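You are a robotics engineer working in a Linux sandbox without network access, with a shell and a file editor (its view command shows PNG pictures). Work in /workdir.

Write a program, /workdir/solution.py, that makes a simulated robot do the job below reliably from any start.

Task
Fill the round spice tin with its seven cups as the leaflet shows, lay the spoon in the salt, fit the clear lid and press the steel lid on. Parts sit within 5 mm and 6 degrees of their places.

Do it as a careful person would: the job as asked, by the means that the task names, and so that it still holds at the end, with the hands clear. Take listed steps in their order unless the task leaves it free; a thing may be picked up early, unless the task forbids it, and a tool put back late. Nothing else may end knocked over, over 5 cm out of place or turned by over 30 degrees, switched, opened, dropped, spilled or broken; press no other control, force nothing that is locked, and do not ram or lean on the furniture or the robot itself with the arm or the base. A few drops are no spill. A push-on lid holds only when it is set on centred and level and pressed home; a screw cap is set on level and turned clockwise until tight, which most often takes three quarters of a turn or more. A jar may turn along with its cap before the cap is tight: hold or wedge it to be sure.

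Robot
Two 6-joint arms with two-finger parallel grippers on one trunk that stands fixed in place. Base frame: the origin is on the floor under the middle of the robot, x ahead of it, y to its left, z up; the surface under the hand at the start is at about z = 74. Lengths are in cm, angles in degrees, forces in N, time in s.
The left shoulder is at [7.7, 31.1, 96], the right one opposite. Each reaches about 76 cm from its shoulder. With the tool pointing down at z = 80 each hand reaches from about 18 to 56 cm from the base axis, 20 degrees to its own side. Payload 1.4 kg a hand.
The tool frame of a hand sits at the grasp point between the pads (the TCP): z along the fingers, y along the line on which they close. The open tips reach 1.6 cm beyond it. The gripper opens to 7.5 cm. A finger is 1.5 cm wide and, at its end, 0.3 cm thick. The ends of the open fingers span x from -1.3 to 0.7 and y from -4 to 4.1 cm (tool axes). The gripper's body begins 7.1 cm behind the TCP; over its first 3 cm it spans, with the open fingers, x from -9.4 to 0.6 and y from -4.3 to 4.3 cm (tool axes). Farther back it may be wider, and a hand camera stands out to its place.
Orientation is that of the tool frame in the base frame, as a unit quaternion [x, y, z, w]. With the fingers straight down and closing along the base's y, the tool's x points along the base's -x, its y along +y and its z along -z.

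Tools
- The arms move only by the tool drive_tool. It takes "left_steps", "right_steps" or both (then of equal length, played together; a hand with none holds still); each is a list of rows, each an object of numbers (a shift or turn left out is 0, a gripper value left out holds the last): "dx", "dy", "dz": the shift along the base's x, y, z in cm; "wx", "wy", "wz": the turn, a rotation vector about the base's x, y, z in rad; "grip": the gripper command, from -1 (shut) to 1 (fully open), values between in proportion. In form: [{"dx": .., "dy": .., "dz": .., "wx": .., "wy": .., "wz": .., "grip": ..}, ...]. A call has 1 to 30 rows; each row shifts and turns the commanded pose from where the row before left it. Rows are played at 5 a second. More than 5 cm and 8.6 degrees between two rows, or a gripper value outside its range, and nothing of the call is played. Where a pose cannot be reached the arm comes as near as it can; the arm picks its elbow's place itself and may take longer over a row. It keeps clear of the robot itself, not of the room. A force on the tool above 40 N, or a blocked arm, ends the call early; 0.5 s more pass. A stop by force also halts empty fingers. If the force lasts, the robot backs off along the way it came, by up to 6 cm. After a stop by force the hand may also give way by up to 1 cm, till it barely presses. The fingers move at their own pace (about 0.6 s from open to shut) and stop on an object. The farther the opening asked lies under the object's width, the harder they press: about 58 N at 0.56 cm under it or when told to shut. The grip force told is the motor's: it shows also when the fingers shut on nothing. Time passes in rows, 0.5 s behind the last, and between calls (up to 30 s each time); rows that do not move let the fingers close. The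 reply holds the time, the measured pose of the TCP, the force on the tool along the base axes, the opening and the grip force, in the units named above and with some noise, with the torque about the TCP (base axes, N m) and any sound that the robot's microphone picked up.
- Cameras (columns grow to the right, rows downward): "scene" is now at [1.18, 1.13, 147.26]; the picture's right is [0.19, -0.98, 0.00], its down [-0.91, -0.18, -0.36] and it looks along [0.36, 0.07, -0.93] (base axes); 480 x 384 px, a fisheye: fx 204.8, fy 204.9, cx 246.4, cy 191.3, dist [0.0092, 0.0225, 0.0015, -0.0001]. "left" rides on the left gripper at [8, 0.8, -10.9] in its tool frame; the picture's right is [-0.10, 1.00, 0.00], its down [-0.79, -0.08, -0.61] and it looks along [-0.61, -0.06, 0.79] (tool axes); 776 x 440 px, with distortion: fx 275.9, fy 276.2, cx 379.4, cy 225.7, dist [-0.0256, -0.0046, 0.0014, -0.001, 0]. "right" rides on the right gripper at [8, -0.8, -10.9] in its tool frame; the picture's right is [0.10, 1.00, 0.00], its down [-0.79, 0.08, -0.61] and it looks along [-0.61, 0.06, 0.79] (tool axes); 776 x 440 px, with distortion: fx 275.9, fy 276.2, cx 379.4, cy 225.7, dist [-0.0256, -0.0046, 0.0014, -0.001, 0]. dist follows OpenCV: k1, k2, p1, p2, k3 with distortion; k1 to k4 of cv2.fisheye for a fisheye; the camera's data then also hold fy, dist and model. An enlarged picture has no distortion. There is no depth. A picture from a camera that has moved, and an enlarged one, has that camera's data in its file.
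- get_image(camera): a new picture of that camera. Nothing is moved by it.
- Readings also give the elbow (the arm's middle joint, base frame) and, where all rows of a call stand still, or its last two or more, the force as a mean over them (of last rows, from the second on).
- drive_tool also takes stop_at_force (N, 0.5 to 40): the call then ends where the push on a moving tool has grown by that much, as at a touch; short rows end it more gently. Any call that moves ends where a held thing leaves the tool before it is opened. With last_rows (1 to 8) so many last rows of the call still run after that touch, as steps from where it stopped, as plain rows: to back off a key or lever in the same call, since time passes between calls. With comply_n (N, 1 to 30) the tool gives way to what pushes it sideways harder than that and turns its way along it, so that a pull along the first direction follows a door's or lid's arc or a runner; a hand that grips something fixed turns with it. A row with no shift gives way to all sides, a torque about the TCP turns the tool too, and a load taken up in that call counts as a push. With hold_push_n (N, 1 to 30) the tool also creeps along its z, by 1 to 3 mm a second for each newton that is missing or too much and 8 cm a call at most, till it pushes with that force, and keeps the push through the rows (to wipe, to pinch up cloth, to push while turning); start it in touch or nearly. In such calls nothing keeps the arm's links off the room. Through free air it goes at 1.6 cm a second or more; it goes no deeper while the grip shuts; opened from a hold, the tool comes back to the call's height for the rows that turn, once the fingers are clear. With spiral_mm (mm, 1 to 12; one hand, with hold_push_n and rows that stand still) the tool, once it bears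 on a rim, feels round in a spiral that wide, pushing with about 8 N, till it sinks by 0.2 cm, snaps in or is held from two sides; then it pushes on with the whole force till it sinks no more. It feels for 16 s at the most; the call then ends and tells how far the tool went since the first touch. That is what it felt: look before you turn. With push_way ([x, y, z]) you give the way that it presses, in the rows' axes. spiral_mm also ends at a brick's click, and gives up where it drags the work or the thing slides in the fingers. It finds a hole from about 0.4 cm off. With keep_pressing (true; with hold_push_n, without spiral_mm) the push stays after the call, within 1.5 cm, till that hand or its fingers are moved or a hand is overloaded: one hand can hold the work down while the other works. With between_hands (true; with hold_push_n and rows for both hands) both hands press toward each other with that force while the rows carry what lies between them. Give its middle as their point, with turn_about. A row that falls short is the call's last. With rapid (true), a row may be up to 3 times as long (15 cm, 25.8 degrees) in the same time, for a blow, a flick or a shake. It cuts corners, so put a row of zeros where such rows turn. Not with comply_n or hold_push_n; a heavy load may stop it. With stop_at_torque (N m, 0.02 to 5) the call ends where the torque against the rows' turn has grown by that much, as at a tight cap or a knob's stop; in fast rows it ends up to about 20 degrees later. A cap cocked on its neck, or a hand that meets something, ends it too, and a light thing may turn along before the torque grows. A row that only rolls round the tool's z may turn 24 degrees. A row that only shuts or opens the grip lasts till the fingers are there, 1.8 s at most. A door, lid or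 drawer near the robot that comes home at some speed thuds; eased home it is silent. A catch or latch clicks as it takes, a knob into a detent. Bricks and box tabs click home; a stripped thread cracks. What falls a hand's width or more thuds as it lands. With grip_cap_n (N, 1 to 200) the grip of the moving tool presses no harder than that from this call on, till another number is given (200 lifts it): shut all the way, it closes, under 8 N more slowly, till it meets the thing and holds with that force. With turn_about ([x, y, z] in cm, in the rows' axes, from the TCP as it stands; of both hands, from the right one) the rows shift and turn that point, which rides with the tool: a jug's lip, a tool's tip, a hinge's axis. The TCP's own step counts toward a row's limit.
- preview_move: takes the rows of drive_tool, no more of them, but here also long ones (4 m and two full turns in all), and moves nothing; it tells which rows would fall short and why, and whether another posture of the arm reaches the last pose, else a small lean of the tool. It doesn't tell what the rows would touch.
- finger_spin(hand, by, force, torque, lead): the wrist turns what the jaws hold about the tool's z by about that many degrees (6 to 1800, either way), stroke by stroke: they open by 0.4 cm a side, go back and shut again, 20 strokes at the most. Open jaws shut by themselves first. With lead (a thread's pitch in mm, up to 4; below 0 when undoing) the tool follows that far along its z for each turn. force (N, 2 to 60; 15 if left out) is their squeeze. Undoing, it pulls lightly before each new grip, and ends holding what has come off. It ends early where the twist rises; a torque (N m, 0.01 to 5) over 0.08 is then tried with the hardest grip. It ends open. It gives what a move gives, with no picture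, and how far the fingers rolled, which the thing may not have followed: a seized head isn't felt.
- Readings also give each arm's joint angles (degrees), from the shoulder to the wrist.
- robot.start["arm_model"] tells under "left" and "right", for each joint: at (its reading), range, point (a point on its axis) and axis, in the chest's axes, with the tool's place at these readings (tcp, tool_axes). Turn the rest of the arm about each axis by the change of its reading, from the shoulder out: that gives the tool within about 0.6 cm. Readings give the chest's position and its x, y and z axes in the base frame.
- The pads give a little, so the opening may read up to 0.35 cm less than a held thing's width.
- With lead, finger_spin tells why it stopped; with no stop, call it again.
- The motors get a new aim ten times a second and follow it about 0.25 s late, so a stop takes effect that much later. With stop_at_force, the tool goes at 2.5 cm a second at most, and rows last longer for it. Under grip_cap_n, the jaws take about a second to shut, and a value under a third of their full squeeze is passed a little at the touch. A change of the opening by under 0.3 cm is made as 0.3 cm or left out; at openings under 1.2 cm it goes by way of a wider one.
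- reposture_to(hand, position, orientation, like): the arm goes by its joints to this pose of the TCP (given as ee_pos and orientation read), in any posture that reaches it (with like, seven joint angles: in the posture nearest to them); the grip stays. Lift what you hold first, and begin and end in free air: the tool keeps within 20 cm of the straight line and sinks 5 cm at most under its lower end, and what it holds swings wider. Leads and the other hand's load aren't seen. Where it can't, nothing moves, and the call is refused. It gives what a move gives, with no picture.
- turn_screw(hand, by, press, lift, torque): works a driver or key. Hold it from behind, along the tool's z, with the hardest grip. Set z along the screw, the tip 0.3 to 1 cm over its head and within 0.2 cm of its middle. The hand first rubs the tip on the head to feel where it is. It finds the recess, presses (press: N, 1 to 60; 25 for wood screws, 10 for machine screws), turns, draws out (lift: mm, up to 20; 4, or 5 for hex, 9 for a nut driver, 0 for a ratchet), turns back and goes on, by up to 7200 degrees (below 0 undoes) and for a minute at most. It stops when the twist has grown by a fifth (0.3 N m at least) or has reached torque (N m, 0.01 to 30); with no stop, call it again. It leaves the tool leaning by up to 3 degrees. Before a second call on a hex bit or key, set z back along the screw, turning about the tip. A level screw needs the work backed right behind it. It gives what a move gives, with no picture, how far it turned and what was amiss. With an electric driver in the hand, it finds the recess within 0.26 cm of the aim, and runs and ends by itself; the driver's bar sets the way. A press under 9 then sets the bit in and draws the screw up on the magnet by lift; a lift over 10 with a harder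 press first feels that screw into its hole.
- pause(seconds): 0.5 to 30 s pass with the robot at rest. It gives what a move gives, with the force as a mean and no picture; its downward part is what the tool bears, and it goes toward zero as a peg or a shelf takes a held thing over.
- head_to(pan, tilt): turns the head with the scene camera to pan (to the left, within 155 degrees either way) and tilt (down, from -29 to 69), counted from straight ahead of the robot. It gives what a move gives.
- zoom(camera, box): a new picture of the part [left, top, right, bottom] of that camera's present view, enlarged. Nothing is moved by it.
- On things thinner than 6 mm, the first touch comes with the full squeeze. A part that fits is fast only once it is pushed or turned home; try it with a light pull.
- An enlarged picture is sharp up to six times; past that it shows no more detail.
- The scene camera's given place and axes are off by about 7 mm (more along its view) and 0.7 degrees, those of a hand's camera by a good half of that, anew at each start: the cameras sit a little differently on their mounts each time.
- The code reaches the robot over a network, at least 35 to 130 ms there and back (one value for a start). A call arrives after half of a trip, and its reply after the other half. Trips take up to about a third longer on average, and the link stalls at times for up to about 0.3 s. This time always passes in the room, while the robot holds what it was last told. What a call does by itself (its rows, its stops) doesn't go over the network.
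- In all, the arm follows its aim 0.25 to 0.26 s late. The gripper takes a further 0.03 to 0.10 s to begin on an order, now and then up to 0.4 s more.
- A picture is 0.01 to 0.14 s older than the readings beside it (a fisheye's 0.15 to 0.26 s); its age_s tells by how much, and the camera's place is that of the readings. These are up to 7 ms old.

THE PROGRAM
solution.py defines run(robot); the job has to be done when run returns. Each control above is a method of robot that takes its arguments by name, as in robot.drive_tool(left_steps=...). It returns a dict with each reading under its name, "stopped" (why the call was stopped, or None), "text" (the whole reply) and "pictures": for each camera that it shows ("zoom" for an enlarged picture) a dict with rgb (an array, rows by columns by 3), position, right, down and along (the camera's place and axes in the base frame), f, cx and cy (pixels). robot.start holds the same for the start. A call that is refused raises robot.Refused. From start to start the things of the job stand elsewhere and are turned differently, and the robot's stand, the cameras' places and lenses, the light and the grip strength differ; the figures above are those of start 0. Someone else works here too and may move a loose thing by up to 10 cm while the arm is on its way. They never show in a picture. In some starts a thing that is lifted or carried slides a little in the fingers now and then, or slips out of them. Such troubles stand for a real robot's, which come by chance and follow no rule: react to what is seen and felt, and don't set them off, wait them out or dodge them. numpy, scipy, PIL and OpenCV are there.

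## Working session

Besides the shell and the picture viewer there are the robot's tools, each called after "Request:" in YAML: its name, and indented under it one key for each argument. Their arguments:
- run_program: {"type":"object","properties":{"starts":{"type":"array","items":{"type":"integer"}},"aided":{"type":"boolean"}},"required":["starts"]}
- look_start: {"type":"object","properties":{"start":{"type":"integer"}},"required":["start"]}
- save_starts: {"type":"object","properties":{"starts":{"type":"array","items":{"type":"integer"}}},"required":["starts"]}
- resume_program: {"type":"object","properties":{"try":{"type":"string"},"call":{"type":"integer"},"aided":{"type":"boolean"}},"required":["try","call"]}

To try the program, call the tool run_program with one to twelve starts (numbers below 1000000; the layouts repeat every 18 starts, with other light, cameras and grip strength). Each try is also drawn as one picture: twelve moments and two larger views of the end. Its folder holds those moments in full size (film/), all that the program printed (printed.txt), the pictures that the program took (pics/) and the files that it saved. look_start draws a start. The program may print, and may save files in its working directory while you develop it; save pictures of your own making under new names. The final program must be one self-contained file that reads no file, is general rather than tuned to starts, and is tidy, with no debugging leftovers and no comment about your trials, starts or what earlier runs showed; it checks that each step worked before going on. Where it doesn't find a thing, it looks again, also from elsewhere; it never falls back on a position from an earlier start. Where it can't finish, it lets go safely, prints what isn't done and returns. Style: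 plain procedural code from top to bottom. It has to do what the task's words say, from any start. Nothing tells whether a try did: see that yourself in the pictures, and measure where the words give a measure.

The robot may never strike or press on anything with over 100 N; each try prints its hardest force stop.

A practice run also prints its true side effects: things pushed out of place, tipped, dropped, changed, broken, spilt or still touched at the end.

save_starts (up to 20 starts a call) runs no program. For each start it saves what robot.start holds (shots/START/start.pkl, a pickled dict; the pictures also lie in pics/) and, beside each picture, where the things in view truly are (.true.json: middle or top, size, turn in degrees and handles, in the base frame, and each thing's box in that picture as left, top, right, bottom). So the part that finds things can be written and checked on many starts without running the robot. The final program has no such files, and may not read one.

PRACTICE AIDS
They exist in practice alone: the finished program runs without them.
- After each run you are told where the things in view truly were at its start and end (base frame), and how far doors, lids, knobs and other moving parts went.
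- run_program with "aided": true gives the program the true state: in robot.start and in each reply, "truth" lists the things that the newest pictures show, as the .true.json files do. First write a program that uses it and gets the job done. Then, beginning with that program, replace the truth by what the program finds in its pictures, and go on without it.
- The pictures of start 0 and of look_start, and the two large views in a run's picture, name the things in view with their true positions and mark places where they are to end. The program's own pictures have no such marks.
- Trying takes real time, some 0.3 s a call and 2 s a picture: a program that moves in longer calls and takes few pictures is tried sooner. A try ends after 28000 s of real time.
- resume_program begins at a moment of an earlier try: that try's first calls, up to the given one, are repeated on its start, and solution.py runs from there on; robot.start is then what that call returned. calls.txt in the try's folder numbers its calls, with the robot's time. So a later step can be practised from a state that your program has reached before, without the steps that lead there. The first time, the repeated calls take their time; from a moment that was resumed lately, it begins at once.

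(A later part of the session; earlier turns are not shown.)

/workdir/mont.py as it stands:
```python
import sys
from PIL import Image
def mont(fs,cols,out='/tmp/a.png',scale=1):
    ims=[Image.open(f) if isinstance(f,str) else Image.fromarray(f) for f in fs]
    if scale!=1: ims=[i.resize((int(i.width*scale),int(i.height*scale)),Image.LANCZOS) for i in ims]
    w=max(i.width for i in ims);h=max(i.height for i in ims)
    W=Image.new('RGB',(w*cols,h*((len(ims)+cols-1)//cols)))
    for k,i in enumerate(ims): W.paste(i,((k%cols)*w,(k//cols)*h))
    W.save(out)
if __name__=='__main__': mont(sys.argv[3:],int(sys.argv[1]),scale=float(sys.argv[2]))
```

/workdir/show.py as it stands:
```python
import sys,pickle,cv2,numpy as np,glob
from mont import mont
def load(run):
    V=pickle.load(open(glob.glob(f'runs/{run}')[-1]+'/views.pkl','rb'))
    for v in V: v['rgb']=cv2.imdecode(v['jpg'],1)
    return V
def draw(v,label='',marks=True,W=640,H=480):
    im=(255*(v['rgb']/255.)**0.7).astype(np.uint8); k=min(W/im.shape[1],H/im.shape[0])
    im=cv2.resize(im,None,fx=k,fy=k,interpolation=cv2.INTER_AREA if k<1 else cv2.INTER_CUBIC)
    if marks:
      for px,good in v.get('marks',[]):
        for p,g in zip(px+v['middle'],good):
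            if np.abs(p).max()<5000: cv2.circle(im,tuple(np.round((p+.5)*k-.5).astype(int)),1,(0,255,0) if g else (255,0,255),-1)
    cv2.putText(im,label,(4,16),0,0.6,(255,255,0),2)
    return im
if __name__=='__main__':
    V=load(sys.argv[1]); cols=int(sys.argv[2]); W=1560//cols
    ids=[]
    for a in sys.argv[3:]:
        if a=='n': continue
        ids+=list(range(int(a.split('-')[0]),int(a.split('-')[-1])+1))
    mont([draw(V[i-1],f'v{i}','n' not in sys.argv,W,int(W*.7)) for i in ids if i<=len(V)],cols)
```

```bash
cd /workdir && cat src/70_spoon.py src/25_survey.py
```

```text
# ---------------------------------------------------------------- the spoon

SPOON_MIDDLE = np.array([(HANDLE_END - BOWL_R) / 2, 0, 0])
# With the bowl behind the fingers a picture can't tell the spoon's distance, so its depth in them is kept.
BOWL_HIDDEN = {"slides": np.array([0.6, 0.15, 0.04, 0, 7, 0])}
BY_ENDS, BY_BOWL = {"slides": np.array([0.2, 0.6, 0.5, 20, 3, 9])}, {"slides": np.array([0.6, 0.5, 0.6, 10, 12, 9])}
SPOON_HOLDS = [new_hold("spoon", hand, 2 * HANDLE_HALF, pitch, np.array([0, 0, END_Z - depth]), yaw,
                        np.array([2.2, 0, 0]), odd=(0.5 - depth) * 1.2 + yaw / 2000) | sight
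               for hand in HANDS for yaw, sight in ((0, {}), (180, BOWL_HIDDEN))
               for pitch in range(-10, 50, 5) for depth in (0.5, 0.3)]
END_HOLDS = [new_hold("spoon", hand, BOWL_R + HANDLE_END, pitch, np.array([x, 0, END_Z - 0.5]), yaw, SPOON_MIDDLE)
             | BY_ENDS for hand in HANDS for yaw in (-90, 90) for pitch in range(-50, 60, 5) for x in (-0.1, 0.3)]
BOWL_HOLDS = [new_hold("spoon", hand, 2 * BOWL_R, pitch, np.array([0, 0, END_Z - 0.6]), yaw, odd=0.35) | BY_BOWL
              for hand in HANDS for yaw in (-150, -30, 0, 30, 150, 180) for pitch in range(-40, 50, 10)]


def spoon_place(w):
    """The station where the spoon lies in the middle of the salt."""
    place = w["cups"]["salt"]["centre"] - SALT_DEPTH * UP + SPOON_H * UP - spin(SPOON_BEARING) @ SPOON_MIDDLE
    return dict(new_station(place, spin(SPOON_BEARING), 0.7), place=place)


def come_to_rest(w, spoon):
    """The spoon, slid along the head camera's line of sight to where it rests on the table or the board.
    Away from the board's edge it lies flat."""
    eye, on_board = w["lens"]["scene"]["position"] - w["head_error"], beyond_board(w, outline_of(spoon)[:, 0]) < 0
    if tilt_of(spoon) < 16 and on_board.all() == on_board.any():
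        spoon = dict(spoon, rot=spin(bearing(spoon["rot"][:, 0])))
    for z in np.arange(TABLE_Z, TABLE_Z + 4, 0.05):
        centre = eye + (spoon["centre"] - eye) * (z - eye[2]) / (spoon["centre"][2] - eye[2])
        points = outline_of(dict(spoon, centre=centre))[:, 0]
        if (points[:, 2] > TABLE_Z + BOARD_H * (beyond_board(w, points) < -0.3) - 0.1).all():
            break
    return dict(spoon, centre=centre)


def spoon_viewpoints(w, spoon):
    """Up to four (arm, position, turn) from which a hand's camera sees the spoon, each from another side.
    Those that look along the handle come first."""
    looks, offs = [hold for hold in SPOON_HOLDS[::2] if 14 < angle(hold["rot"][2], -UP) < 41], np.arange(-80, 81, 20)
    station = new_station(spoon["centre"] + 5.5 * UP, [spin(bearing(spoon["rot"][:, 0]) + off) for off in offs], 6)
    rooms, chosen = rate(w, looks, station)["rooms"], []
    scores = np.minimum(rooms, 0.3) - np.abs(offs) / 150 - [[abs(look["rot"][0, 2] + 0.5) / 2] for look in looks]
    for k, j in zip(*np.unravel_index(np.argsort(-scores, axis=None), scores.shape)):
        pos, rot = tool_pose(looks[k], station["centre"], station["turns"][j])
        if rooms[k, j] > 0 and all(angle(rot[:, 1], other[:, 1]) > 35 for _, _, other in chosen):
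            chosen.append((w[looks[k]["hand"]], pos, rot))
    return chosen[:4]


def study_spoon(w, spoon):
    """The spoon with its tilt, which only a hand's camera can tell; None if that doesn't find it."""
    yaw = bearing(spoon["rot"][:, 0])
    for arm, pos, rot in spoon_viewpoints(w, spoon):
        dbg("study", arm["hand"], wrap(yaw_of(rot) - yaw), angle(rot[:, 2], -UP))  #DBG
        park(w, w[arm["other"]])
        if not travel(w, arm, pos, rot):
            return None
        if len(arm["fingers"]) < 4:
            sight_fingers(w, arm)
        view = hand_view(w, arm, around(spoon, (3, 3, 2, 0, 0, 0)))
        bowls = [bowl for bowl in grey_patches(view, spoon["centre"], 8) if apart(bowl, spoon["centre"]) < 4]
        seen = fit_spoon(view, bowls[:2], (yaw - 12, yaw + 12), 1.8)
        if seen:
            spoon = come_to_rest(w, dict(seen, centre=spoon["centre"]))
            correct(arm, dict(seen, rot=spoon["rot"]), spoon)
            dbg("spoon", spoon["centre"] + spoon["rot"] @ (SPOON_MIDDLE - 0.45 * UP), "yaw", bearing(spoon["rot"][:, 0]), "pitch/roll", np.degrees(np.arcsin(spoon["rot"][2, :2])))  #DBG
            return spoon
    w["in vain"].append(spoon["centre"])
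    return None


def move_spoon(w):
    """Take the spoon to the salt, or first lay it where another grip can take it there."""
    spoon, w["spoon"] = w["spoon"], None
    inside = in_tin(w, spoon["centre"])
    spoon = spoon if inside else study_spoon(w, spoon)
    if not spoon:
        return
    stops = free_stops(w, HANDLE_END, SPOON_H, 1.6)
    start = dict(new_station(spoon["centre"], spoon["rot"], 0.9 if inside else 1.8), by_touch=not inside)
    awkward = bool(w["failed"]) or tilt_of(spoon) > 20 or rate(w, SPOON_HOLDS, start)["room"].max() < 0.15
    move = plan_move(w, SPOON_HOLDS + (END_HOLDS + BOWL_HOLDS) * int(awkward), start, spoon_place(w), stops)
    show_move(w, "little spice spoon", move)  #DBG
    if take(w, move, spoon, 15):
        deliver(w, move, stops, set_in_tin, ((4.8, 0.15), (2.4, 0.1)), -0.35 * heading(SPOON_BEARING))
    else:
        let_go(w, w[move["hold"]["hand"]], start)


def spoon_in_cup(plan, cup):
    """The spoon that best fits a cup's picture, lying in it or caught on the rim by either end.
    It must have room there, and its flat handle must show evenly bright, which a shadow doesn't."""
    flat, spoons = cup["centre"] + (SPOON_H - SALT_DEPTH) * UP, []
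    handle = np.array([[[x, y, 0] for x in np.linspace(1.3, 3.1, 10) for y in (-0.2, 0, 0.2)]])
    for pitch, lift, out in ((0, 0, 0), (-0.5, 0.2, 0.5), (0.45, 1.5, -0.9)):
        for yaw in range(0, 360, 30):
            bowl, rot = flat + lift * UP - (SPOON_MIDDLE[0] - out) * heading(yaw), spin(yaw) @ turn([0, pitch, 0])
            spoon = fit_thing(plan, new_thing("spoon", bowl, rot), (0.6, 0.7, 0.1, 5, 6, 18))
            x, y, z = (outline_of(spoon)[:, 0] - cup["centre"]).T
            uneven = sample(plan["tones"], project(plan, spoon["centre"] + handle @ spoon["rot"].T))[..., 0].std()
            if (np.hypot(x, y)[z < -0.5] < CUP_R - CUP_WALL).all():
                spoons.append(dict(spoon, cover=spoon["cover"] - uneven - abs(pitch) / 15))
    return max(spoons, default=None, key=lambda spoon: spoon["cover"])


def find_spoon_again(w, plan):
    """Find the spoon at its place; else in the salt cup or outside the tin, whichever shows more clearly."""
    if not find_cups(w, plan):
        return False
    place, salt = spoon_place(w), w["cups"]["salt"]
    w["spoon"] = fit_thing(plan, new_thing("spoon", place["place"], place["turns"][0]), (0.6, 0.6, 0.1, 0, 0, 14))
    dbg("flat?", w["spoon"]["cover"], w["spoon"]["centre"] - place["place"], bearing(w["spoon"]["rot"][:, 0]))  #DBG
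    if w["spoon"]["cover"] < 0.6 or not lies_right(w["spoon"], salt):
        inside = spoon_in_cup(plan, salt)
        dbg("in salt?", *([inside["cover"], inside["centre"] - place["place"], bearing(inside["rot"][:, 0]), tilt_of(inside)] if inside else []))  #DBG
        outside = w["spoon"]["cover"] - 0.15 * misses(w, w["spoon"]) if find_spoon(w, plan) else 0
        if inside and inside["cover"] > max(outside - 0.1, 0.52):
            w["spoon"] = inside
    return bool(w["spoon"])


def lies_right(spoon, under):
    """Whether the spoon lies level, turned as the leaflet shows, and centred on the thing under it."""
    middle = spoon["centre"] + spoon["rot"] @ SPOON_MIDDLE
    return (apart(middle, under["centre"]) < 0.4 and tilt_of(spoon) < 12
            and abs(wrap(bearing(spoon["rot"][:, 0]) - SPOON_BEARING)) < 5)


def lay_spoon(w):
    """Lay the spoon in the salt, looking after each move, and slide back any cup that this has pushed."""
    for moves_left in range(10, -1, -1):
        if not survey(w, find_spoon_again):
            break
        astray = first_astray(w)
        if not astray and lies_right(w["spoon"], w["tin"]):
            return True
        if not moves_left:
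            break
        if astray and lies_right(w["spoon"], w["cups"]["salt"]):
            slide_cup(w, astray)
        else:
            move_spoon(w)
    return False


# ---------------------------------------------------------------- the head camera

def scene_view(w, points):
    head = w["lens"]["scene"]
    picture = zoom_on(w, "scene", head["position"], camera_axes(head), points)
    view = new_view(picture, picture["position"] - w["head_error"], camera_axes(picture))
    keep(view)  #DBG
    return view


def plan_view(eye, views):
    """The whole table, as a camera at the head's place would show it looking straight down."""
    x, y = np.mgrid[SURVEY_X[1]:SURVEY_X[0]:-0.09, SURVEY_Y[1]:SURVEY_Y[0]:-0.09]
    points, rgb = np.stack([x, y, 0 * x + 77], -1), np.zeros(x.shape + (3,), np.uint8)
    inmost = np.full(x.shape, -1e9)
    for view in views:
        px = project(view, points)
        inside = np.minimum(px, np.array(view["rgb"].shape[1::-1]) - px).min(-1)
        rgb[inside > inmost] = sample(view["rgb"], px)[inside > inmost]
        inmost = np.maximum(inside, inmost)
    picture = {"rgb": rgb, "f": (eye[2] - 77) / 0.09,
               "cx": (SURVEY_Y[1] - eye[1]) / 0.09, "cy": (SURVEY_X[1] - eye[0]) / 0.09}
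    return new_view(picture, eye, -np.eye(3)[[1, 0, 2]])


def at_height(view, px, z):
    """The point at this height that a pixel shows."""
    ray = np.r_[(px - view["middle"]) / view["f"], 1] @ view["axes"]
    return view["eye"] + ray * (z - view["eye"][2]) / ray[2]


def peaks(score, count, spacing):
    """The pixels where a map is highest, one from each hill."""
    score, found = score.copy(), []
    for _ in range(count):
        found.append(np.unravel_index(score.argmax(), score.shape)[::-1])
        cv2.circle(score, [int(v) for v in found[-1]], spacing, -9, -1)
    return np.array(found)


def likely_places(plan, kind, z, count, yaws=(0,)):
    """Where in the plan view a thing's outline, in one of these headings, meets most edges."""
    maps, middle, scores = widened(edge_maps(plan), 3), np.array([45, 10, z]), []
    maps = maps - 0.5 * np.array([cv2.blur(m, (21, 21)) for m in maps])
    pad = np.pad(maps, ((0, 0), (130, 130), (130, 130)))
    for yaw in yaws:
        outline = outline_of(new_thing(kind, middle, spin(yaw)))
        points, _, across = edges_of(plan, outline[::max(len(outline) // 40, 1)] * [[1], [1], [0]])
        spots = np.round((project(plan, points) - project(plan, middle)) / 2).astype(int) + 130
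        scores.append(sum(pad[way, v:v + maps.shape[1], u:u + maps.shape[2]]
                          for way, (u, v) in zip(way_of(across), spots)))
    return [new_thing(kind, at_height(plan, 2 * np.array([u, v]), z), spin(yaws[np.argmax([s[v, u] for s in scores])]))
            for u, v in peaks(np.max(scores, 0), count, 18)]


def slid_to(view, thing, z):
    """The thing, moved along the line of sight to this height."""
    return dict(thing, centre=at_height(view, project(view, thing["centre"]), z))


def tone_round(view, thing, radii):
    return tone_at(view, np.concatenate([circle(thing["centre"], thing["rot"][:, 2], r, 24) for r in radii]))


def on_wood(view, thing, radii):
    return tone_round(view, thing, radii)[1] < WOOD


def best_fit(view, guesses, limits, least):
    best = max((fit_thing(view, guess, limits) for guess in guesses), key=lambda t: t["cover"], default=None)
    return best if best and best["cover"] > least else None


def apart(a, b):
    return size(level(a - b))


def in_tin(w, place):
    return apart(place, w["tin"]["centre"]) < TIN_R


def beyond_board(w, places):
    """How far places lie outside the board's edge; below 0 they are on it."""
    return np.abs((places - w["board"]["centre"]) @ w["board"]["rot"][:, :2]).max(-1) - BOARD_HALF


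def ground_at(w, place):
    return TABLE_Z + BOARD_H * (beyond_board(w, place) < 0)


def bare_spots(w, plan):
    """Spots on the board, and on the table from its near corner to the tin, that show bare wood."""
    board, steps = w["board"], np.linspace(-1, 1, 5) * (BOARD_HALF - 4.5)
    tin_y = (w["tin"]["centre"] - board["centre"]) @ board["rot"][:, 1]
    spots = [[x, y, 0] for x in steps for y in steps]
    spots += [[1 - BOARD_HALF, y * np.sign(tin_y), -BOARD_H] for y in np.arange(BOARD_HALF + 5, abs(tin_y) + 5, 4)]
    spots = board["centre"] + spots @ board["rot"].T
    woods = [sample(plan["tones"], project(plan, circle(spot, UP, 3.6, 24))[None])[0, :, 1] < WOOD for spot in spots]
    return [spot for spot, wood in zip(spots, woods) if wood.mean() > 0.8]


def balance_light(plan, place):
    """Take the strength and the colour of the light out of the plan view, going by the table round a place."""
    points = np.array([circle(place, UP, radius, 40) for radius in range(12, 19)])
    table = np.median(sample(plan["rgb"], project(plan, points)), (0, 1))
    plan["tones"] = tones(plan["rgb"] * TABLE_RGB / np.maximum(table, 1))


def find_tin(w, plan):
    """Find the tin and the board; the tin's known height also tells how high the camera is."""
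    guesses = [guess for guess in likely_places(plan, "tin", TABLE_Z + TIN_H, 3)
               if "tin" not in w or apart(guess["centre"], w["tin"]["centre"]) < 13]
    tin = best_fit(plan, guesses, (1, 1, 2.5, 0, 0, 0), 0.45)
    if not tin:
        return False
    w["head_error"] = (tin["centre"][2] - TABLE_Z - TIN_H) * UP
    plan["eye"] = plan["eye"] - w["head_error"]
    w["tin"] = dict(tin, centre=tin["centre"] - w["head_error"])
    balance_light(plan, w["tin"]["centre"] - TIN_H * UP)
    guesses = [guess for guess in likely_places(plan, "board", TABLE_Z + BOARD_H, 3, range(-45, 45, 3))
               if on_wood(plan, guess, (4, 8, 12))]
    board = best_fit(plan, guesses[:1], (1, 1, 1, 0, 0, 3), 0.3)
    if board:
        w["board"] = slid_to(plan, board, TABLE_Z + BOARD_H)
        w["spots"] = bare_spots(w, plan)
    return bool(board)


def rim_in_sight(w, thing, eye):
    """As much of the rim of a thing in the tin as shows over the tin's wall."""
    rim, top = outline_of(thing), w["tin"]["centre"]
    passing = eye + (rim[:, 0] - eye) * (top[2] - eye[2]) / (thing["centre"][2] - eye[2])
    return rim[np.linalg.norm(passing - top, axis=1) < TIN_R - 0.3]


def fit_in_tin(w, view, thing, reach, depth):
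    """A thing that lies level in the tin, as the part of its rim that is in sight shows it."""
    rim = moved(rim_in_sight(w, thing, view["eye"]), np.eye(3), -thing["centre"])
    return dict(fit_thing(view, dict(thing, outline=rim), (reach, reach, depth, 0, 0, 0)), outline=thing["outline"])


def standing(w, plan, cup):
    """A cup that was roughly found, set upright on its ground unless the picture shows that it leans."""
    if not in_tin(w, cup["centre"]):
        if tilt_of(cup) > 7:
            return slid_to(plan, cup, TABLE_Z + BOARD_H / 2 + CUP_H)
        return slid_to(plan, new_thing("cup", cup["centre"]), ground_at(w, cup["centre"]) + CUP_H)
    upright = slid_to(plan, new_thing("cup", cup["centre"]), TABLE_Z + TIN_FLOOR + CUP_H)
    seen = fit_in_tin(w, plan, upright, 0.8, 0)
    dbg("   standing", "%.2f %.2f %.0f" % (cup["cover"], seen["cover"], tilt_of(cup)), seen["centre"] - w["tin"]["centre"])  #DBG
    if tilt_of(cup) > 7 and seen["cover"] < cup["cover"] - 0.2:
        return slid_to(plan, cup, upright["centre"][2] + 1)
    return seen


def misses(w, thing):
    """How often a hand's camera has looked in vain where a thing seems to be."""
    return sum(apart(thing["centre"], place) < 2 for place in w["in vain"])


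def find_cups(w, plan):
    """Find the seven cups by their rims and tell them apart by the colours of their spices."""
    cups = [fit_thing(plan, guess, (0.7, 0.7, 1.2, 22, 22, 0)) for guess in likely_places(plan, "cup", 78.4, 16)
            if in_tin(w, guess["centre"]) or on_wood(plan, guess, (3.5, 4.2))]
    seen = np.array([tone_round(plan, cup, (0.6, 1.2, 1.7)) for cup in cups]).reshape(-1, 3)
    doubt, cast = np.array([max(0.6 - cup["cover"], 0) for cup in cups]), ZERO
    for _ in range(3):
        errors = seen - np.array([SPICE_TONES[name] for name in CUPS])[:, None]
        costs = np.linalg.norm((errors - cast) * [0.4, 1, 1.5], axis=-1) + doubt + 0.02 * np.arange(len(cups))
        names, chosen = linear_sum_assignment(costs + [0.1 * misses(w, cup) for cup in cups])
        cast = np.median(errors[names, chosen], 0)
    dbg("cups", costs[names, chosen], chosen, np.array([cups[k]["cover"] for k in chosen]), cast)  #DBG
    w["cups"] = {CUPS[name]: standing(w, plan, cups[k]) for name, k in zip(names, chosen) if costs[name, k] < 0.65}
    return len(w["cups"]) == len(CUPS)


def grey_patches(view, place, count):
    """Points at the height of a place where the picture has grey patches the size of the spoon's bowl."""
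    scale = view["f"] / ((place - view["eye"]) @ view["axes"][2])
    blue = cv2.GaussianBlur(view["tones"][..., 1], (0, 0), 0.25 * scale)
    patches = cv2.morphologyEx(blue, cv2.MORPH_TOPHAT, np.ones((int(2.6 * scale) | 1,) * 2, np.uint8))
    patches = cv2.GaussianBlur(patches, (0, 0), 0.35 * scale)
    return [at_height(view, px, place[2]) for px in peaks(patches, count, int(1.5 * scale))]


def fit_spoon(view, bowls, yaws, depth):
    """The spoon with its bowl at one of these places, by its outline and by the grey within its bowl."""
    guesses = [new_thing("spoon", bowl, spin(yaw) @ turn([roll, 0, 0]))
               for bowl in bowls for yaw in yaws for roll in (-0.7, 0, 0.7)]
    spoons = [fit_thing(view, guess, (0.6, 0.6, depth, 24, 18, 18)) for guess in guesses]
    for spoon in spoons:
        out = heading(np.linspace(45, 315, 24)) @ spoon["rot"].T
        inside, outside = sample(view["tones"], project(view, spoon["centre"] + [0.8 * out, 1.35 * out]))[..., 1]
        spoon["cover"] = 0.7 * spoon["cover"] + 0.3 * np.clip((inside - outside) / 0.3, 0, 1).mean()
    best = max(spoons, key=lambda spoon: spoon["cover"], default=None)
    return best if best and best["cover"] > 0.55 else None


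def find_spoon(w, plan):
    """Find the spoon on the board or on the table round the board and the tin."""
    tin = w["tin"]["centre"]
    bowls = [bowl for bowl in grey_patches(plan, w["board"]["centre"] + 0.5 * UP, 90)
             if min(apart(bowl, tin), apart(at_height(plan, project(plan, bowl), tin[2]), tin)) > TIN_R + 0.8
             and (beyond_board(w, bowl) < 14 or apart(bowl, tin) < 24)
             and on_wood(plan, new_thing("spoon", bowl), (1.8, 2.4))
             and all(apart(bowl, cup["centre"]) > CUP_R + 2 for cup in w["cups"].values())]
    spoons = filter(None, (fit_spoon(plan, [bowl], range(0, 360, 30), 0.1) for bowl in bowls[:3]))
    w["spoon"] = max(spoons, default=None, key=lambda spoon: spoon["cover"] - 0.15 * misses(w, spoon))
    return bool(w["spoon"])


def find_lid(w, plan, kind):
    """Find a lid that lies outside the tin."""
    guesses = [guess for guess in likely_places(plan, kind, TABLE_Z + 0.5 + LIDS[kind]["top"], 4)
               if apart(guess["centre"], w["tin"]["centre"]) > 2 * TIN_R - 2]
    guesses = [guess for guess in guesses if has_knob(plan, guess, kind)]
    w[kind] = best_fit(plan, guesses, (1, 1, 1.5, 4, 4, 0), 0.5)
    return bool(w[kind])


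def has_knob(view, lid, kind):
    knob = dict(lid, centre=lid["centre"] + 0.6 * LIDS[kind]["knob"] * UP)
    return tone_round(view, knob, (0.3, 0.6))[0] < tone_round(view, knob, (2.5, 3.5))[0] - 0.2


def survey(w, find=None, *what):
    """Picture the whole table and find the tin and what is asked for; if need be, with the head turned."""
    for hand in HANDS:
        park(w, w[hand])
    for pan, tilt in HEAD_POSES:
        if w["head"] != (pan, tilt):
            w["robot"].head_to(pan=pan, tilt=tilt)
            w["robot"].pause(seconds=0.5)
            w["head"], w["lens"]["scene"] = (pan, tilt), w["robot"].get_image(camera="scene")["pictures"]["scene"]
        w["head_error"] = ZERO
        tiles = [scene_view(w, np.array([[x + a, y + b, 77.0] for a in (-1, 18, 37) for b in (-1, 18, 37)]))
                 for x in range(*SURVEY_X, 36) for y in range(*SURVEY_Y, 36)]
        del VIEWS[-8:]  #DBG
        plan = plan_view(tiles[0]["eye"], tiles)
        keep(plan)  #DBG
        if find_tin(w, plan) and (not find or find(w, plan, *what)):
            return True
        dbg("SURVEY FAILED")  #DBG
    return False
```

```bash
cd /workdir && cat src/50_handle.py src/40_plan.py
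```

```text
# ---------------------------------------------------------------- taking and setting down

def pose_over(arm, station, height):
    return tool_pose(arm["hold"], station["centre"] + height * UP, station["rot"])


def too_far(arm, station):
    """Whether the stretched arm would fall clearly short of a station."""
    pos, rot = as_read(arm, *pose_over(arm, station, 0))
    dbg("   reach", size(forward(arm, inverse(arm, pos, rot)[0])[0] - pos), inverse(arm, pos, rot)[1])  #DBG
    return size(forward(arm, inverse(arm, pos, rot)[0])[0] - pos) > 0.6


def settle(w, arm, station, height, within, look):
    """Look and set the hand right till it is at this height over a station. Gives up where that does
    no good, as when the hand pushes the thing that it steers by."""
    for looks in range(4):
        if not look(height) or too_far(arm, station):
            return False
        off = off_by(arm, *pose_over(arm, station, height))
        dbg("stage", height, off, "est", held_thing(arm)["centre"])  #DBG
        truth(w)  #DBG
        if off < 1.4 * within:
            break
        if looks and off > 0.35 + 2 * within or not go(w, arm, *pose_over(arm, station, height), within):
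            return False
    return True


def approach(w, arm, station, stages, look):
    """Come down to a station in stages (height, accuracy), settling at each."""
    if too_far(arm, station):
        return False
    for height, within in stages:
        pos, rot = pose_over(arm, station, height)
        above = pos + UP * max(pose_of(arm)[0][2] - pos[2], 0)
        if not (go(w, arm, above, rot, 2 * within) and creep(w, arm, pos, rot, 0.7 + height / 5)
                and settle(w, arm, station, height, within, look)):
            return False
    return True


def locate_nearby(w, arm, thing):
    """Tie the hand's pose anew to a thing that it has come close to, as long as the camera looks down on it."""
    return camera_over(arm, thing) < 2.5 or locate(w, arm, thing, 0.8, 4) or locate(w, arm, thing, 2.0, 8)


def look_into_tin(w, arm, rot):
    """Bring the hand over the tin, where its camera sees the whole rim, and find the tin."""
    if not travel(w, arm, w["tin"]["centre"] - rot[:, 2] * 7.5 / -rot[2, 2], rot):
        return False
    if not locate(w, arm, tin_and_cups(w, arm), 3.5, 8):
        return False
    arm["offsets"].append(arm["offset"])
    return True


def lies_inside(w, thing):
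    return in_tin(w, thing["centre"]) and thing["centre"][2] < w["tin"]["centre"][2] - 0.5


def feel_ground(w, arm, thing):
    """A small thing's picture tells its distance poorly. Touch the ground beside it with the open
    fingers, and set the hand's pose right along the line of sight."""
    pos, rot = pose_of(arm)
    sight = unit(thing["centre"] - pos - rot @ arm["eye"])
    push_down(w, arm, 2, 16)
    pos, rot = pose_of(arm)
    tips = pos + finger_points(arm["gap"]) @ rot.T
    grounds = [TABLE_Z + BOARD_H * (beyond_board(w, tips) < edge) for edge in (-0.4, 0.4)]
    error = min(((tips[:, 2] - ground).min() for ground in grounds), key=abs)
    dbg("FELT", error, (sight * sight[2] + 0.1 * UP) / (sight[2] ** 2 + 0.1), w["reply"][arm["hand"] + "_ft_force"])  #DBG
    if abs(error) < 1.3:
        arm["offset"] = arm["offset"] - error * (sight * sight[2] + 0.1 * UP) / (sight[2] ** 2 + 0.1)
    rise(w, arm, 1.0, 0.5)


def reach_for(w, move, thing):
    """Bring the open fingers to either side of a thing. Tells whether they got there."""
    station, arm, inside = move["start"], w[move["hold"]["hand"]], lies_inside(w, thing)
    arm["hold"] = move["hold"]
    pos, rot = pose_over(arm, station, 0)
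    park(w, w[arm["other"]])
    if not (look_into_tin(w, arm, rot) if inside else travel(w, arm, pos + 7 * UP, rot)):
        return False
    if len(arm["fingers"]) < 4 and arm["gap"] > OPEN - 0.3:
        sight_fingers(w, arm)
    if not (inside or locate(w, arm, thing, 3.5, 9)):
        w["in vain"].append(thing["centre"])
        return False
    set_gap(w, arm, arm["hold"]["width"] + station["spare"])
    if not approach(w, arm, station, ((4.4, 0.1), (1.7, 0.1)) if inside else ((3.5, 0.3), (1.6, 0.12)),
                    lambda height: locate_nearby(w, arm, tin_and_cups(w, arm) if inside else thing)):
        return False
    if station.get("by_touch"):
        feel_ground(w, arm, thing)
        go(w, arm, pos + 0.6 * UP, rot, 0.08)
    arm["offsets"].append(arm["offset"])
    creep(w, arm, pos, rot)
    if pose_of(arm)[0][2] < pos[2] - 0.45:
        go(w, arm, pos, rot, 0.1)
    miss = (pos - pose_of(arm)[0]) @ rot
    arm["hold"] = dict(arm["hold"], centre=arm["hold"]["centre"] + miss * [1, 0, 1])
    return size(miss) < 0.6


def take(w, move, thing, force):
    """Grip a thing and lift it clear. Tells whether the hand holds it."""
    arm, inside = w[move["hold"]["hand"]], lies_inside(w, thing)
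    w["failed"].append((move["hold"], thing["centre"]))
    if not reach_for(w, move, thing):
        return False
    set_gap(w, arm, 0, force)
    arm.update(loaded=True, source=move["start"])
    truth(w)  #DBG
    if not (holding(arm) and rise(w, arm, 1.4) and rise(w, arm, 6 if inside else 3, 1.5)):
        return False
    truth(w)  #DBG
    w["failed"] = []
    if not inside:
        forget_sightings(arm)
    return sight_held(w, arm)


def let_go(w, arm, station):
    """Open the fingers and draw the hand straight up."""
    if arm["loaded"]:
        arm["loaded"] = False
        set_gap(w, arm, arm["hold"]["width"] + station["spare"])
    truth(w)  #DBG
    if arm["pos"][2] < HIGH - 4:
        rise(w, arm, 1.4)
        rise(w, arm, HIGH - 3.5 - arm["pos"][2], 1.5)
    truth(w)  #DBG


def set_in_tin(w, arm, station, stages, lead=ZERO):
    """Lower the held thing to just above its place in the tin, or as near as the fingers find room.
    It comes down from a point that lies lead beside the place. Tells whether it got there."""
    def look(height):
        return locate_nearby(w, arm, tin_and_cups(w, arm)) and (height < stages[-1][0] + 0.1 or sight_held(w, arm))

    if not (look_into_tin(w, arm, pose_over(arm, station, 0)[1]) and sight_held(w, arm)):
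        return False
    short, rated = max(((short, rate(w, [arm["hold"]], dict(station, centre=station["place"] + short * UP)))
                        for short in np.arange(0.15, 1.4, 0.1)),
                       key=lambda option: min(option[1]["room"][0], 0.25) - 0.1 * option[0])
    station = dict(station, centre=station["place"], rot=rated["rots"][0])
    dbg("room now", rated["room"][0], "short", short, bearing(station["rot"][:, 0]))  #DBG
    if rated["room"][0] < -0.3 or not approach(w, arm, dict(station, centre=station["place"] + lead), stages, look):
        return False
    pos, rot = pose_over(arm, station, short)
    if creep(w, arm, pos, rot, 0.5):
        settle(w, arm, station, short, 0.08, look)
    dbg("down", pose_of(arm)[0] - pos, "est", held_thing(arm)["centre"])  #DBG
    truth(w)  #DBG
    return pose_of(arm)[0][2] - pos[2] < 0.45


def set_on_ground(w, arm, station):
    """Stand the held thing at a free spot, feeling for the ground. Tells whether it is down."""
    forget_sightings(arm)
    if travel(w, arm, *pose_over(arm, station, 2.2)) and holding(arm):
        push_down(w, arm, 2, 16)
    dbg("ground", pose_of(arm)[0] - pose_over(arm, station, 0)[0], w["reply"]["text"][:200].replace("\n", "|"))  #DBG
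    truth(w)  #DBG
    return not holding(arm) or pose_of(arm)[0][2] < pose_over(arm, station, 1.7)[0][2]


def find_tin_again(w, arm):
    """Carry the load aside and look for the tin, which may have been moved. Tells how far it went."""
    before, side = w["tin"]["centre"], np.sign(arm["shoulder"][1])
    inside = [cup for cup in w["cups"].values() if in_tin(w, cup["centre"])]
    aside, rot = before + [-8, 30 * side, 10], pose_of(arm)[1]
    rise(w, arm, max(HIGH - 2 - arm["pos"][2], 0.1))
    travel(w, arm, aside, spin(bearing(aside - arm["shoulder"]) - yaw_of(rot)) @ rot)
    survey(w)
    for cup in inside:
        cup["centre"] = cup["centre"] + w["tin"]["centre"] - before
    dbg("TIN AGAIN", w["tin"]["centre"] - before)  #DBG
    return w["tin"]["centre"] - before


def deliver(w, move, stops, put, *how):
    """Set the held thing down where the move ends; if that fails, on the roomiest free spot. Then let go."""
    arm, end = w[move["hold"]["hand"]], move["end"]
    for _ in range(2 * ("place" in end)):
        if put(w, arm, end, *how) or not holding(arm):
            return let_go(w, arm, end)
        shift = find_tin_again(w, arm)
        end = dict(end, centre=end["centre"] + shift, place=end["place"] + shift)
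    if "place" in end or rate(w, [arm["hold"]], end)["room"][0] < -0.4 or not set_on_ground(w, arm, end):
        dbg("FALLBACK")  #DBG
        end = max((rate(w, [arm["hold"]], stop) for stop in stops or [move["start"]]),
                  key=lambda stop: stop["room"][0] + apart(stop["centre"], w["tin"]["centre"]) / 50)
        set_on_ground(w, arm, dict(end, rot=end["rots"][0]))
    let_go(w, arm, end)


# ---------------------------------------------------------------- choosing a grip
# A hold is a thing as it lies in a hand's tool axes. A station is a place where a thing is taken or
# set down: its "centre", the "turns" that it may have there and the fingers' "spare" opening.
# A station in or on the tin also has the thing's final "place".

def new_hold(kind, hand, width, pitch, point, yaw=0, at=ZERO, odd=0):
    """The hold with this point of the tool at a point of the thing, and the tool so pitched and turned.
    odd: how much room, in cm, it must gain to be worth choosing."""
    rot = tool_turn(yaw, pitch).T
    return dict(new_thing(kind, point - rot @ at, rot), hand=hand, width=width, pivot=at,
                odd=odd + ((pitch - 15) / 80) ** 2)


def new_station(centre, turns, spare):
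    return {"centre": centre, "turns": np.reshape(turns, (-1, 3, 3)), "spare": spare}


def grip_point(pitch, inset, depth):
    """The point, in tool axes, that lies depth above the fingers' ends and inset from their straight edge."""
    return np.array([EDGE_X - inset, 0, END_Z]) + depth * UP @ tool_turn(0, pitch)


def tool_pose(hold, centre, rot):
    """The tool's pose that has a held thing at this pose."""
    tool = rot @ hold["rot"].T
    return centre - tool @ hold["centre"], tool


def any_heading(rot):
    return swing(UP, rot[:, 2]) @ np.array([spin(yaw) for yaw in range(-180, 180, 5)])


def finger_points(gap):
    """Points on the outer faces of both fingers."""
    return np.array([[x, side * (gap / 2 + finger_thickness(back)), END_Z - back]
                     for back in (0, 0.45, 0.9, 1.3, 1.8, 2.3, 2.7, 3.1, 3.6, 4.4, 5.5, 7) for side in (-1, 1)
                     for x in np.linspace(EDGE_X, EDGE_X - max(END_WIDTH + WIDENS * back, 1.5), 3 if back < 2 else 5)])


CAMERA_POINTS = [[x, y, z] for x in (7.3, 10.1) for y in (-2, 0, 2) for z in (-13.2, -11.8, -10.4)]
BODY_POINTS = np.array([[x, y, z] for x in (-9.4, -6, -3, 0.6) for y in (-4.3, 0, 4.3) for z in (-7.1, -10, -13)]
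                       + CAMERA_POINTS)


def obstacles(w, at):
    """What the hand must miss near a place: (top's centre, inner radius, outer radius, margin).
    A wall round the place counts as thick, so that no finger can straddle it."""
    within = in_tin(w, at)
    things = [(w["tin"]["centre"], TIN_R - 0.18, TIN_R, 0.1 if within else 0.8)]
    things += [(cup["centre"] + CUP_R * size(level(cup["rot"][:, 2])) * UP, CUP_R - CUP_WALL, CUP_R,
                0 if within and in_tin(w, cup["centre"]) else 0.6) for cup in w["cups"].values()]
    return [(top, inner, outer + 1.5, margin) if apart(top, at) < outer else (top, -9, outer, margin)
            for top, inner, outer, margin in things if apart(top, at) < outer + 17]


def distance_to(beside, above):
    return np.where((beside > 0) & (above > 0), np.hypot(beside, above), np.maximum(beside, above)).min(1)


def ease(w, arm, pos, rot, hand, things):
    """How much room, in cm, each pose leaves to the things, the trunk and the ends of the arm's reach.
    The camera must also stay where the trunk doesn't block its view."""
    error = usual_offset(arm)
    reach = np.minimum(inverse(arm, pos - error, rot)[1], inverse(arm, pos - error + 5 * UP, rot)[1] + 3)
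    result, near = (reach - 8) / 30 - 9 * (reach < 1), reach >= 1
    points = np.float32(pos[near, None] + hand @ rot[near].transpose(0, 2, 1))
    height, ahead = points[..., 2] - TABLE_Z, points[..., 0] - error[0] - TRUNK_X
    rooms = [result[near], height[:, -len(BODY_POINTS):].min(1) - BOARD_H - 1, height.min(1) + 0.4,
             distance_to(beyond_board(w, points), height - BOARD_H) + 0.4,
             (distance_to(ahead, height - TRUNK_H) - 1.8) / 3, (ahead[:, -len(CAMERA_POINTS):].min(1) + 1.5) / 3]
    for top, inner, outer, margin in things:
        out = np.hypot(points[..., 0] - top[0], points[..., 1] - top[1])
        rooms.append(distance_to(np.maximum(out - outer, inner - out), points[..., 2] - top[2]) - margin)
    result[near] = np.min(rooms, 0)
    return result


def rate(w, holds, station):
    """The station, with the room that each hold leaves in each turn, and with each hold's best turn."""
    things, rooms, best = obstacles(w, station["centre"]), [], []
    for hold in holds:
        arm, hand = w[hold["hand"]], np.r_[finger_points(hold["width"] + station["spare"]), BODY_POINTS]
        pos, rot = tool_pose(hold, station["centre"], station["turns"])
        rooms.append(ease(w, arm, pos, rot, hand, things))
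        straight_wrist = rot[:, :, 1] @ np.cross(UP, unit(pos[0] - arm["shoulder"]))
        best.append(np.argmax(np.minimum(rooms[-1], 0.8) + straight_wrist / 50))
    rooms = np.array(rooms)
    return dict(station, rooms=rooms, room=np.minimum(rooms[range(len(holds)), best], 0.6), rots=station["turns"][best])


def free_stops(w, radius, height, spare):
    """Stations where a thing of this radius and height can stand clear of the others."""
    others = [(cup["centre"], CUP_R) for cup in w["cups"].values()] + [(w["tin"]["centre"], TIN_R)]
    if w["spoon"]:
        others.append((w["spoon"]["centre"], HANDLE_END))
    return [new_station(spot + height * UP, any_heading(np.eye(3)), spare) for spot in w["spots"]
            if all(apart(spot, centre) > radius + r + 1.8 for centre, r in others)]


def best_move(holds, start, end):
    """The hold that leaves most room at both of two rated stations, with those stations and that room."""
    room = np.minimum(start["room"], end["room"])
    k = np.argmax(room + 2 * np.minimum(room, 0) - [hold["odd"] for hold in holds])
    return {"hold": holds[k], "room": room[k],
            "start": dict(start, rot=start["rots"][k]), "end": dict(end, rot=end["rots"][k])}


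def plan_move(w, holds, start, end, stops):
    """The move from start to end or, if no one grip suits both, to the best stop on the way.
    Grips like one that has failed at this start count for less. A tight start is no reason for a tight end."""
    failed = [hold for hold, centre in w["failed"] if apart(centre, start["centre"]) < 1]
    start, end = rate(w, holds, start), rate(w, holds, end)
    start["room"] -= [0.4 * sum(hold["hand"] == bad["hand"] and size(hold["rot"] - bad["rot"]) < 0.3 for bad in failed)
                      for hold in holds]
    start["room"] -= min(start["room"].max(), 0)
    move = best_move(holds, start, end)
    room = move["room"] + 0.1
    if room < min(start["room"].max(), end["room"].max(), 0.3):
        for stop in sorted(stops, key=lambda stop: apart(stop["centre"], end["centre"])):
            stop = rate(w, holds, stop)
            if holds[0]["turns"][2]:
                legs = [np.minimum(stop["rooms"], other["room"][:, None]).max(0) for other in (start, end)]
                suits = sum(np.roll(np.minimum(*legs), k) for k in range(-4, 5))
                stop = rate(w, holds, dict(stop, turns=stop["turns"][[suits.argmax()]]))
            first = best_move(holds, start, stop)
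            least = np.sort([first["room"], best_move(holds, stop, end)["room"]]) @ [0.9, 0.1]
            if least > room:
                move, room = first, least + 0.03
    return move
```

```bash
cd /workdir && python3 show.py 061_start90084 3 128 129 130 132 133 134 ; ls runs/061_start90084; tail -30 runs/061_start90084/calls.txt; cat runs/061_start90084/printed.txt | tail
```

```text
calls.txt
film
film.png
log.txt
pics
printed.txt
solution.py
views.pkl
613 759.3 s zoom
614 759.4 s zoom
615 759.4 s zoom
616 759.5 s zoom
617 759.5 s zoom
618 759.6 s zoom
619 759.7 s zoom
620 759.7 s zoom
621 762.6 s head_to
622 763.6 s pause
623 763.6 s get_image
624 763.7 s zoom
625 763.8 s zoom
626 763.8 s zoom
627 763.9 s zoom
628 763.9 s zoom
629 764.0 s zoom
630 764.0 s zoom
631 764.1 s zoom
632 766.9 s head_to
633 767.9 s pause
634 767.9 s get_image
635 768.0 s zoom
636 768.0 s zoom
637 768.1 s zoom
638 768.2 s zoom
639 768.2 s zoom
640 768.3 s zoom
641 768.3 s zoom
642 768.4 s zoom
Not done: the spoon in the salt, the clear lid fitted, the steel lid pressed on
```

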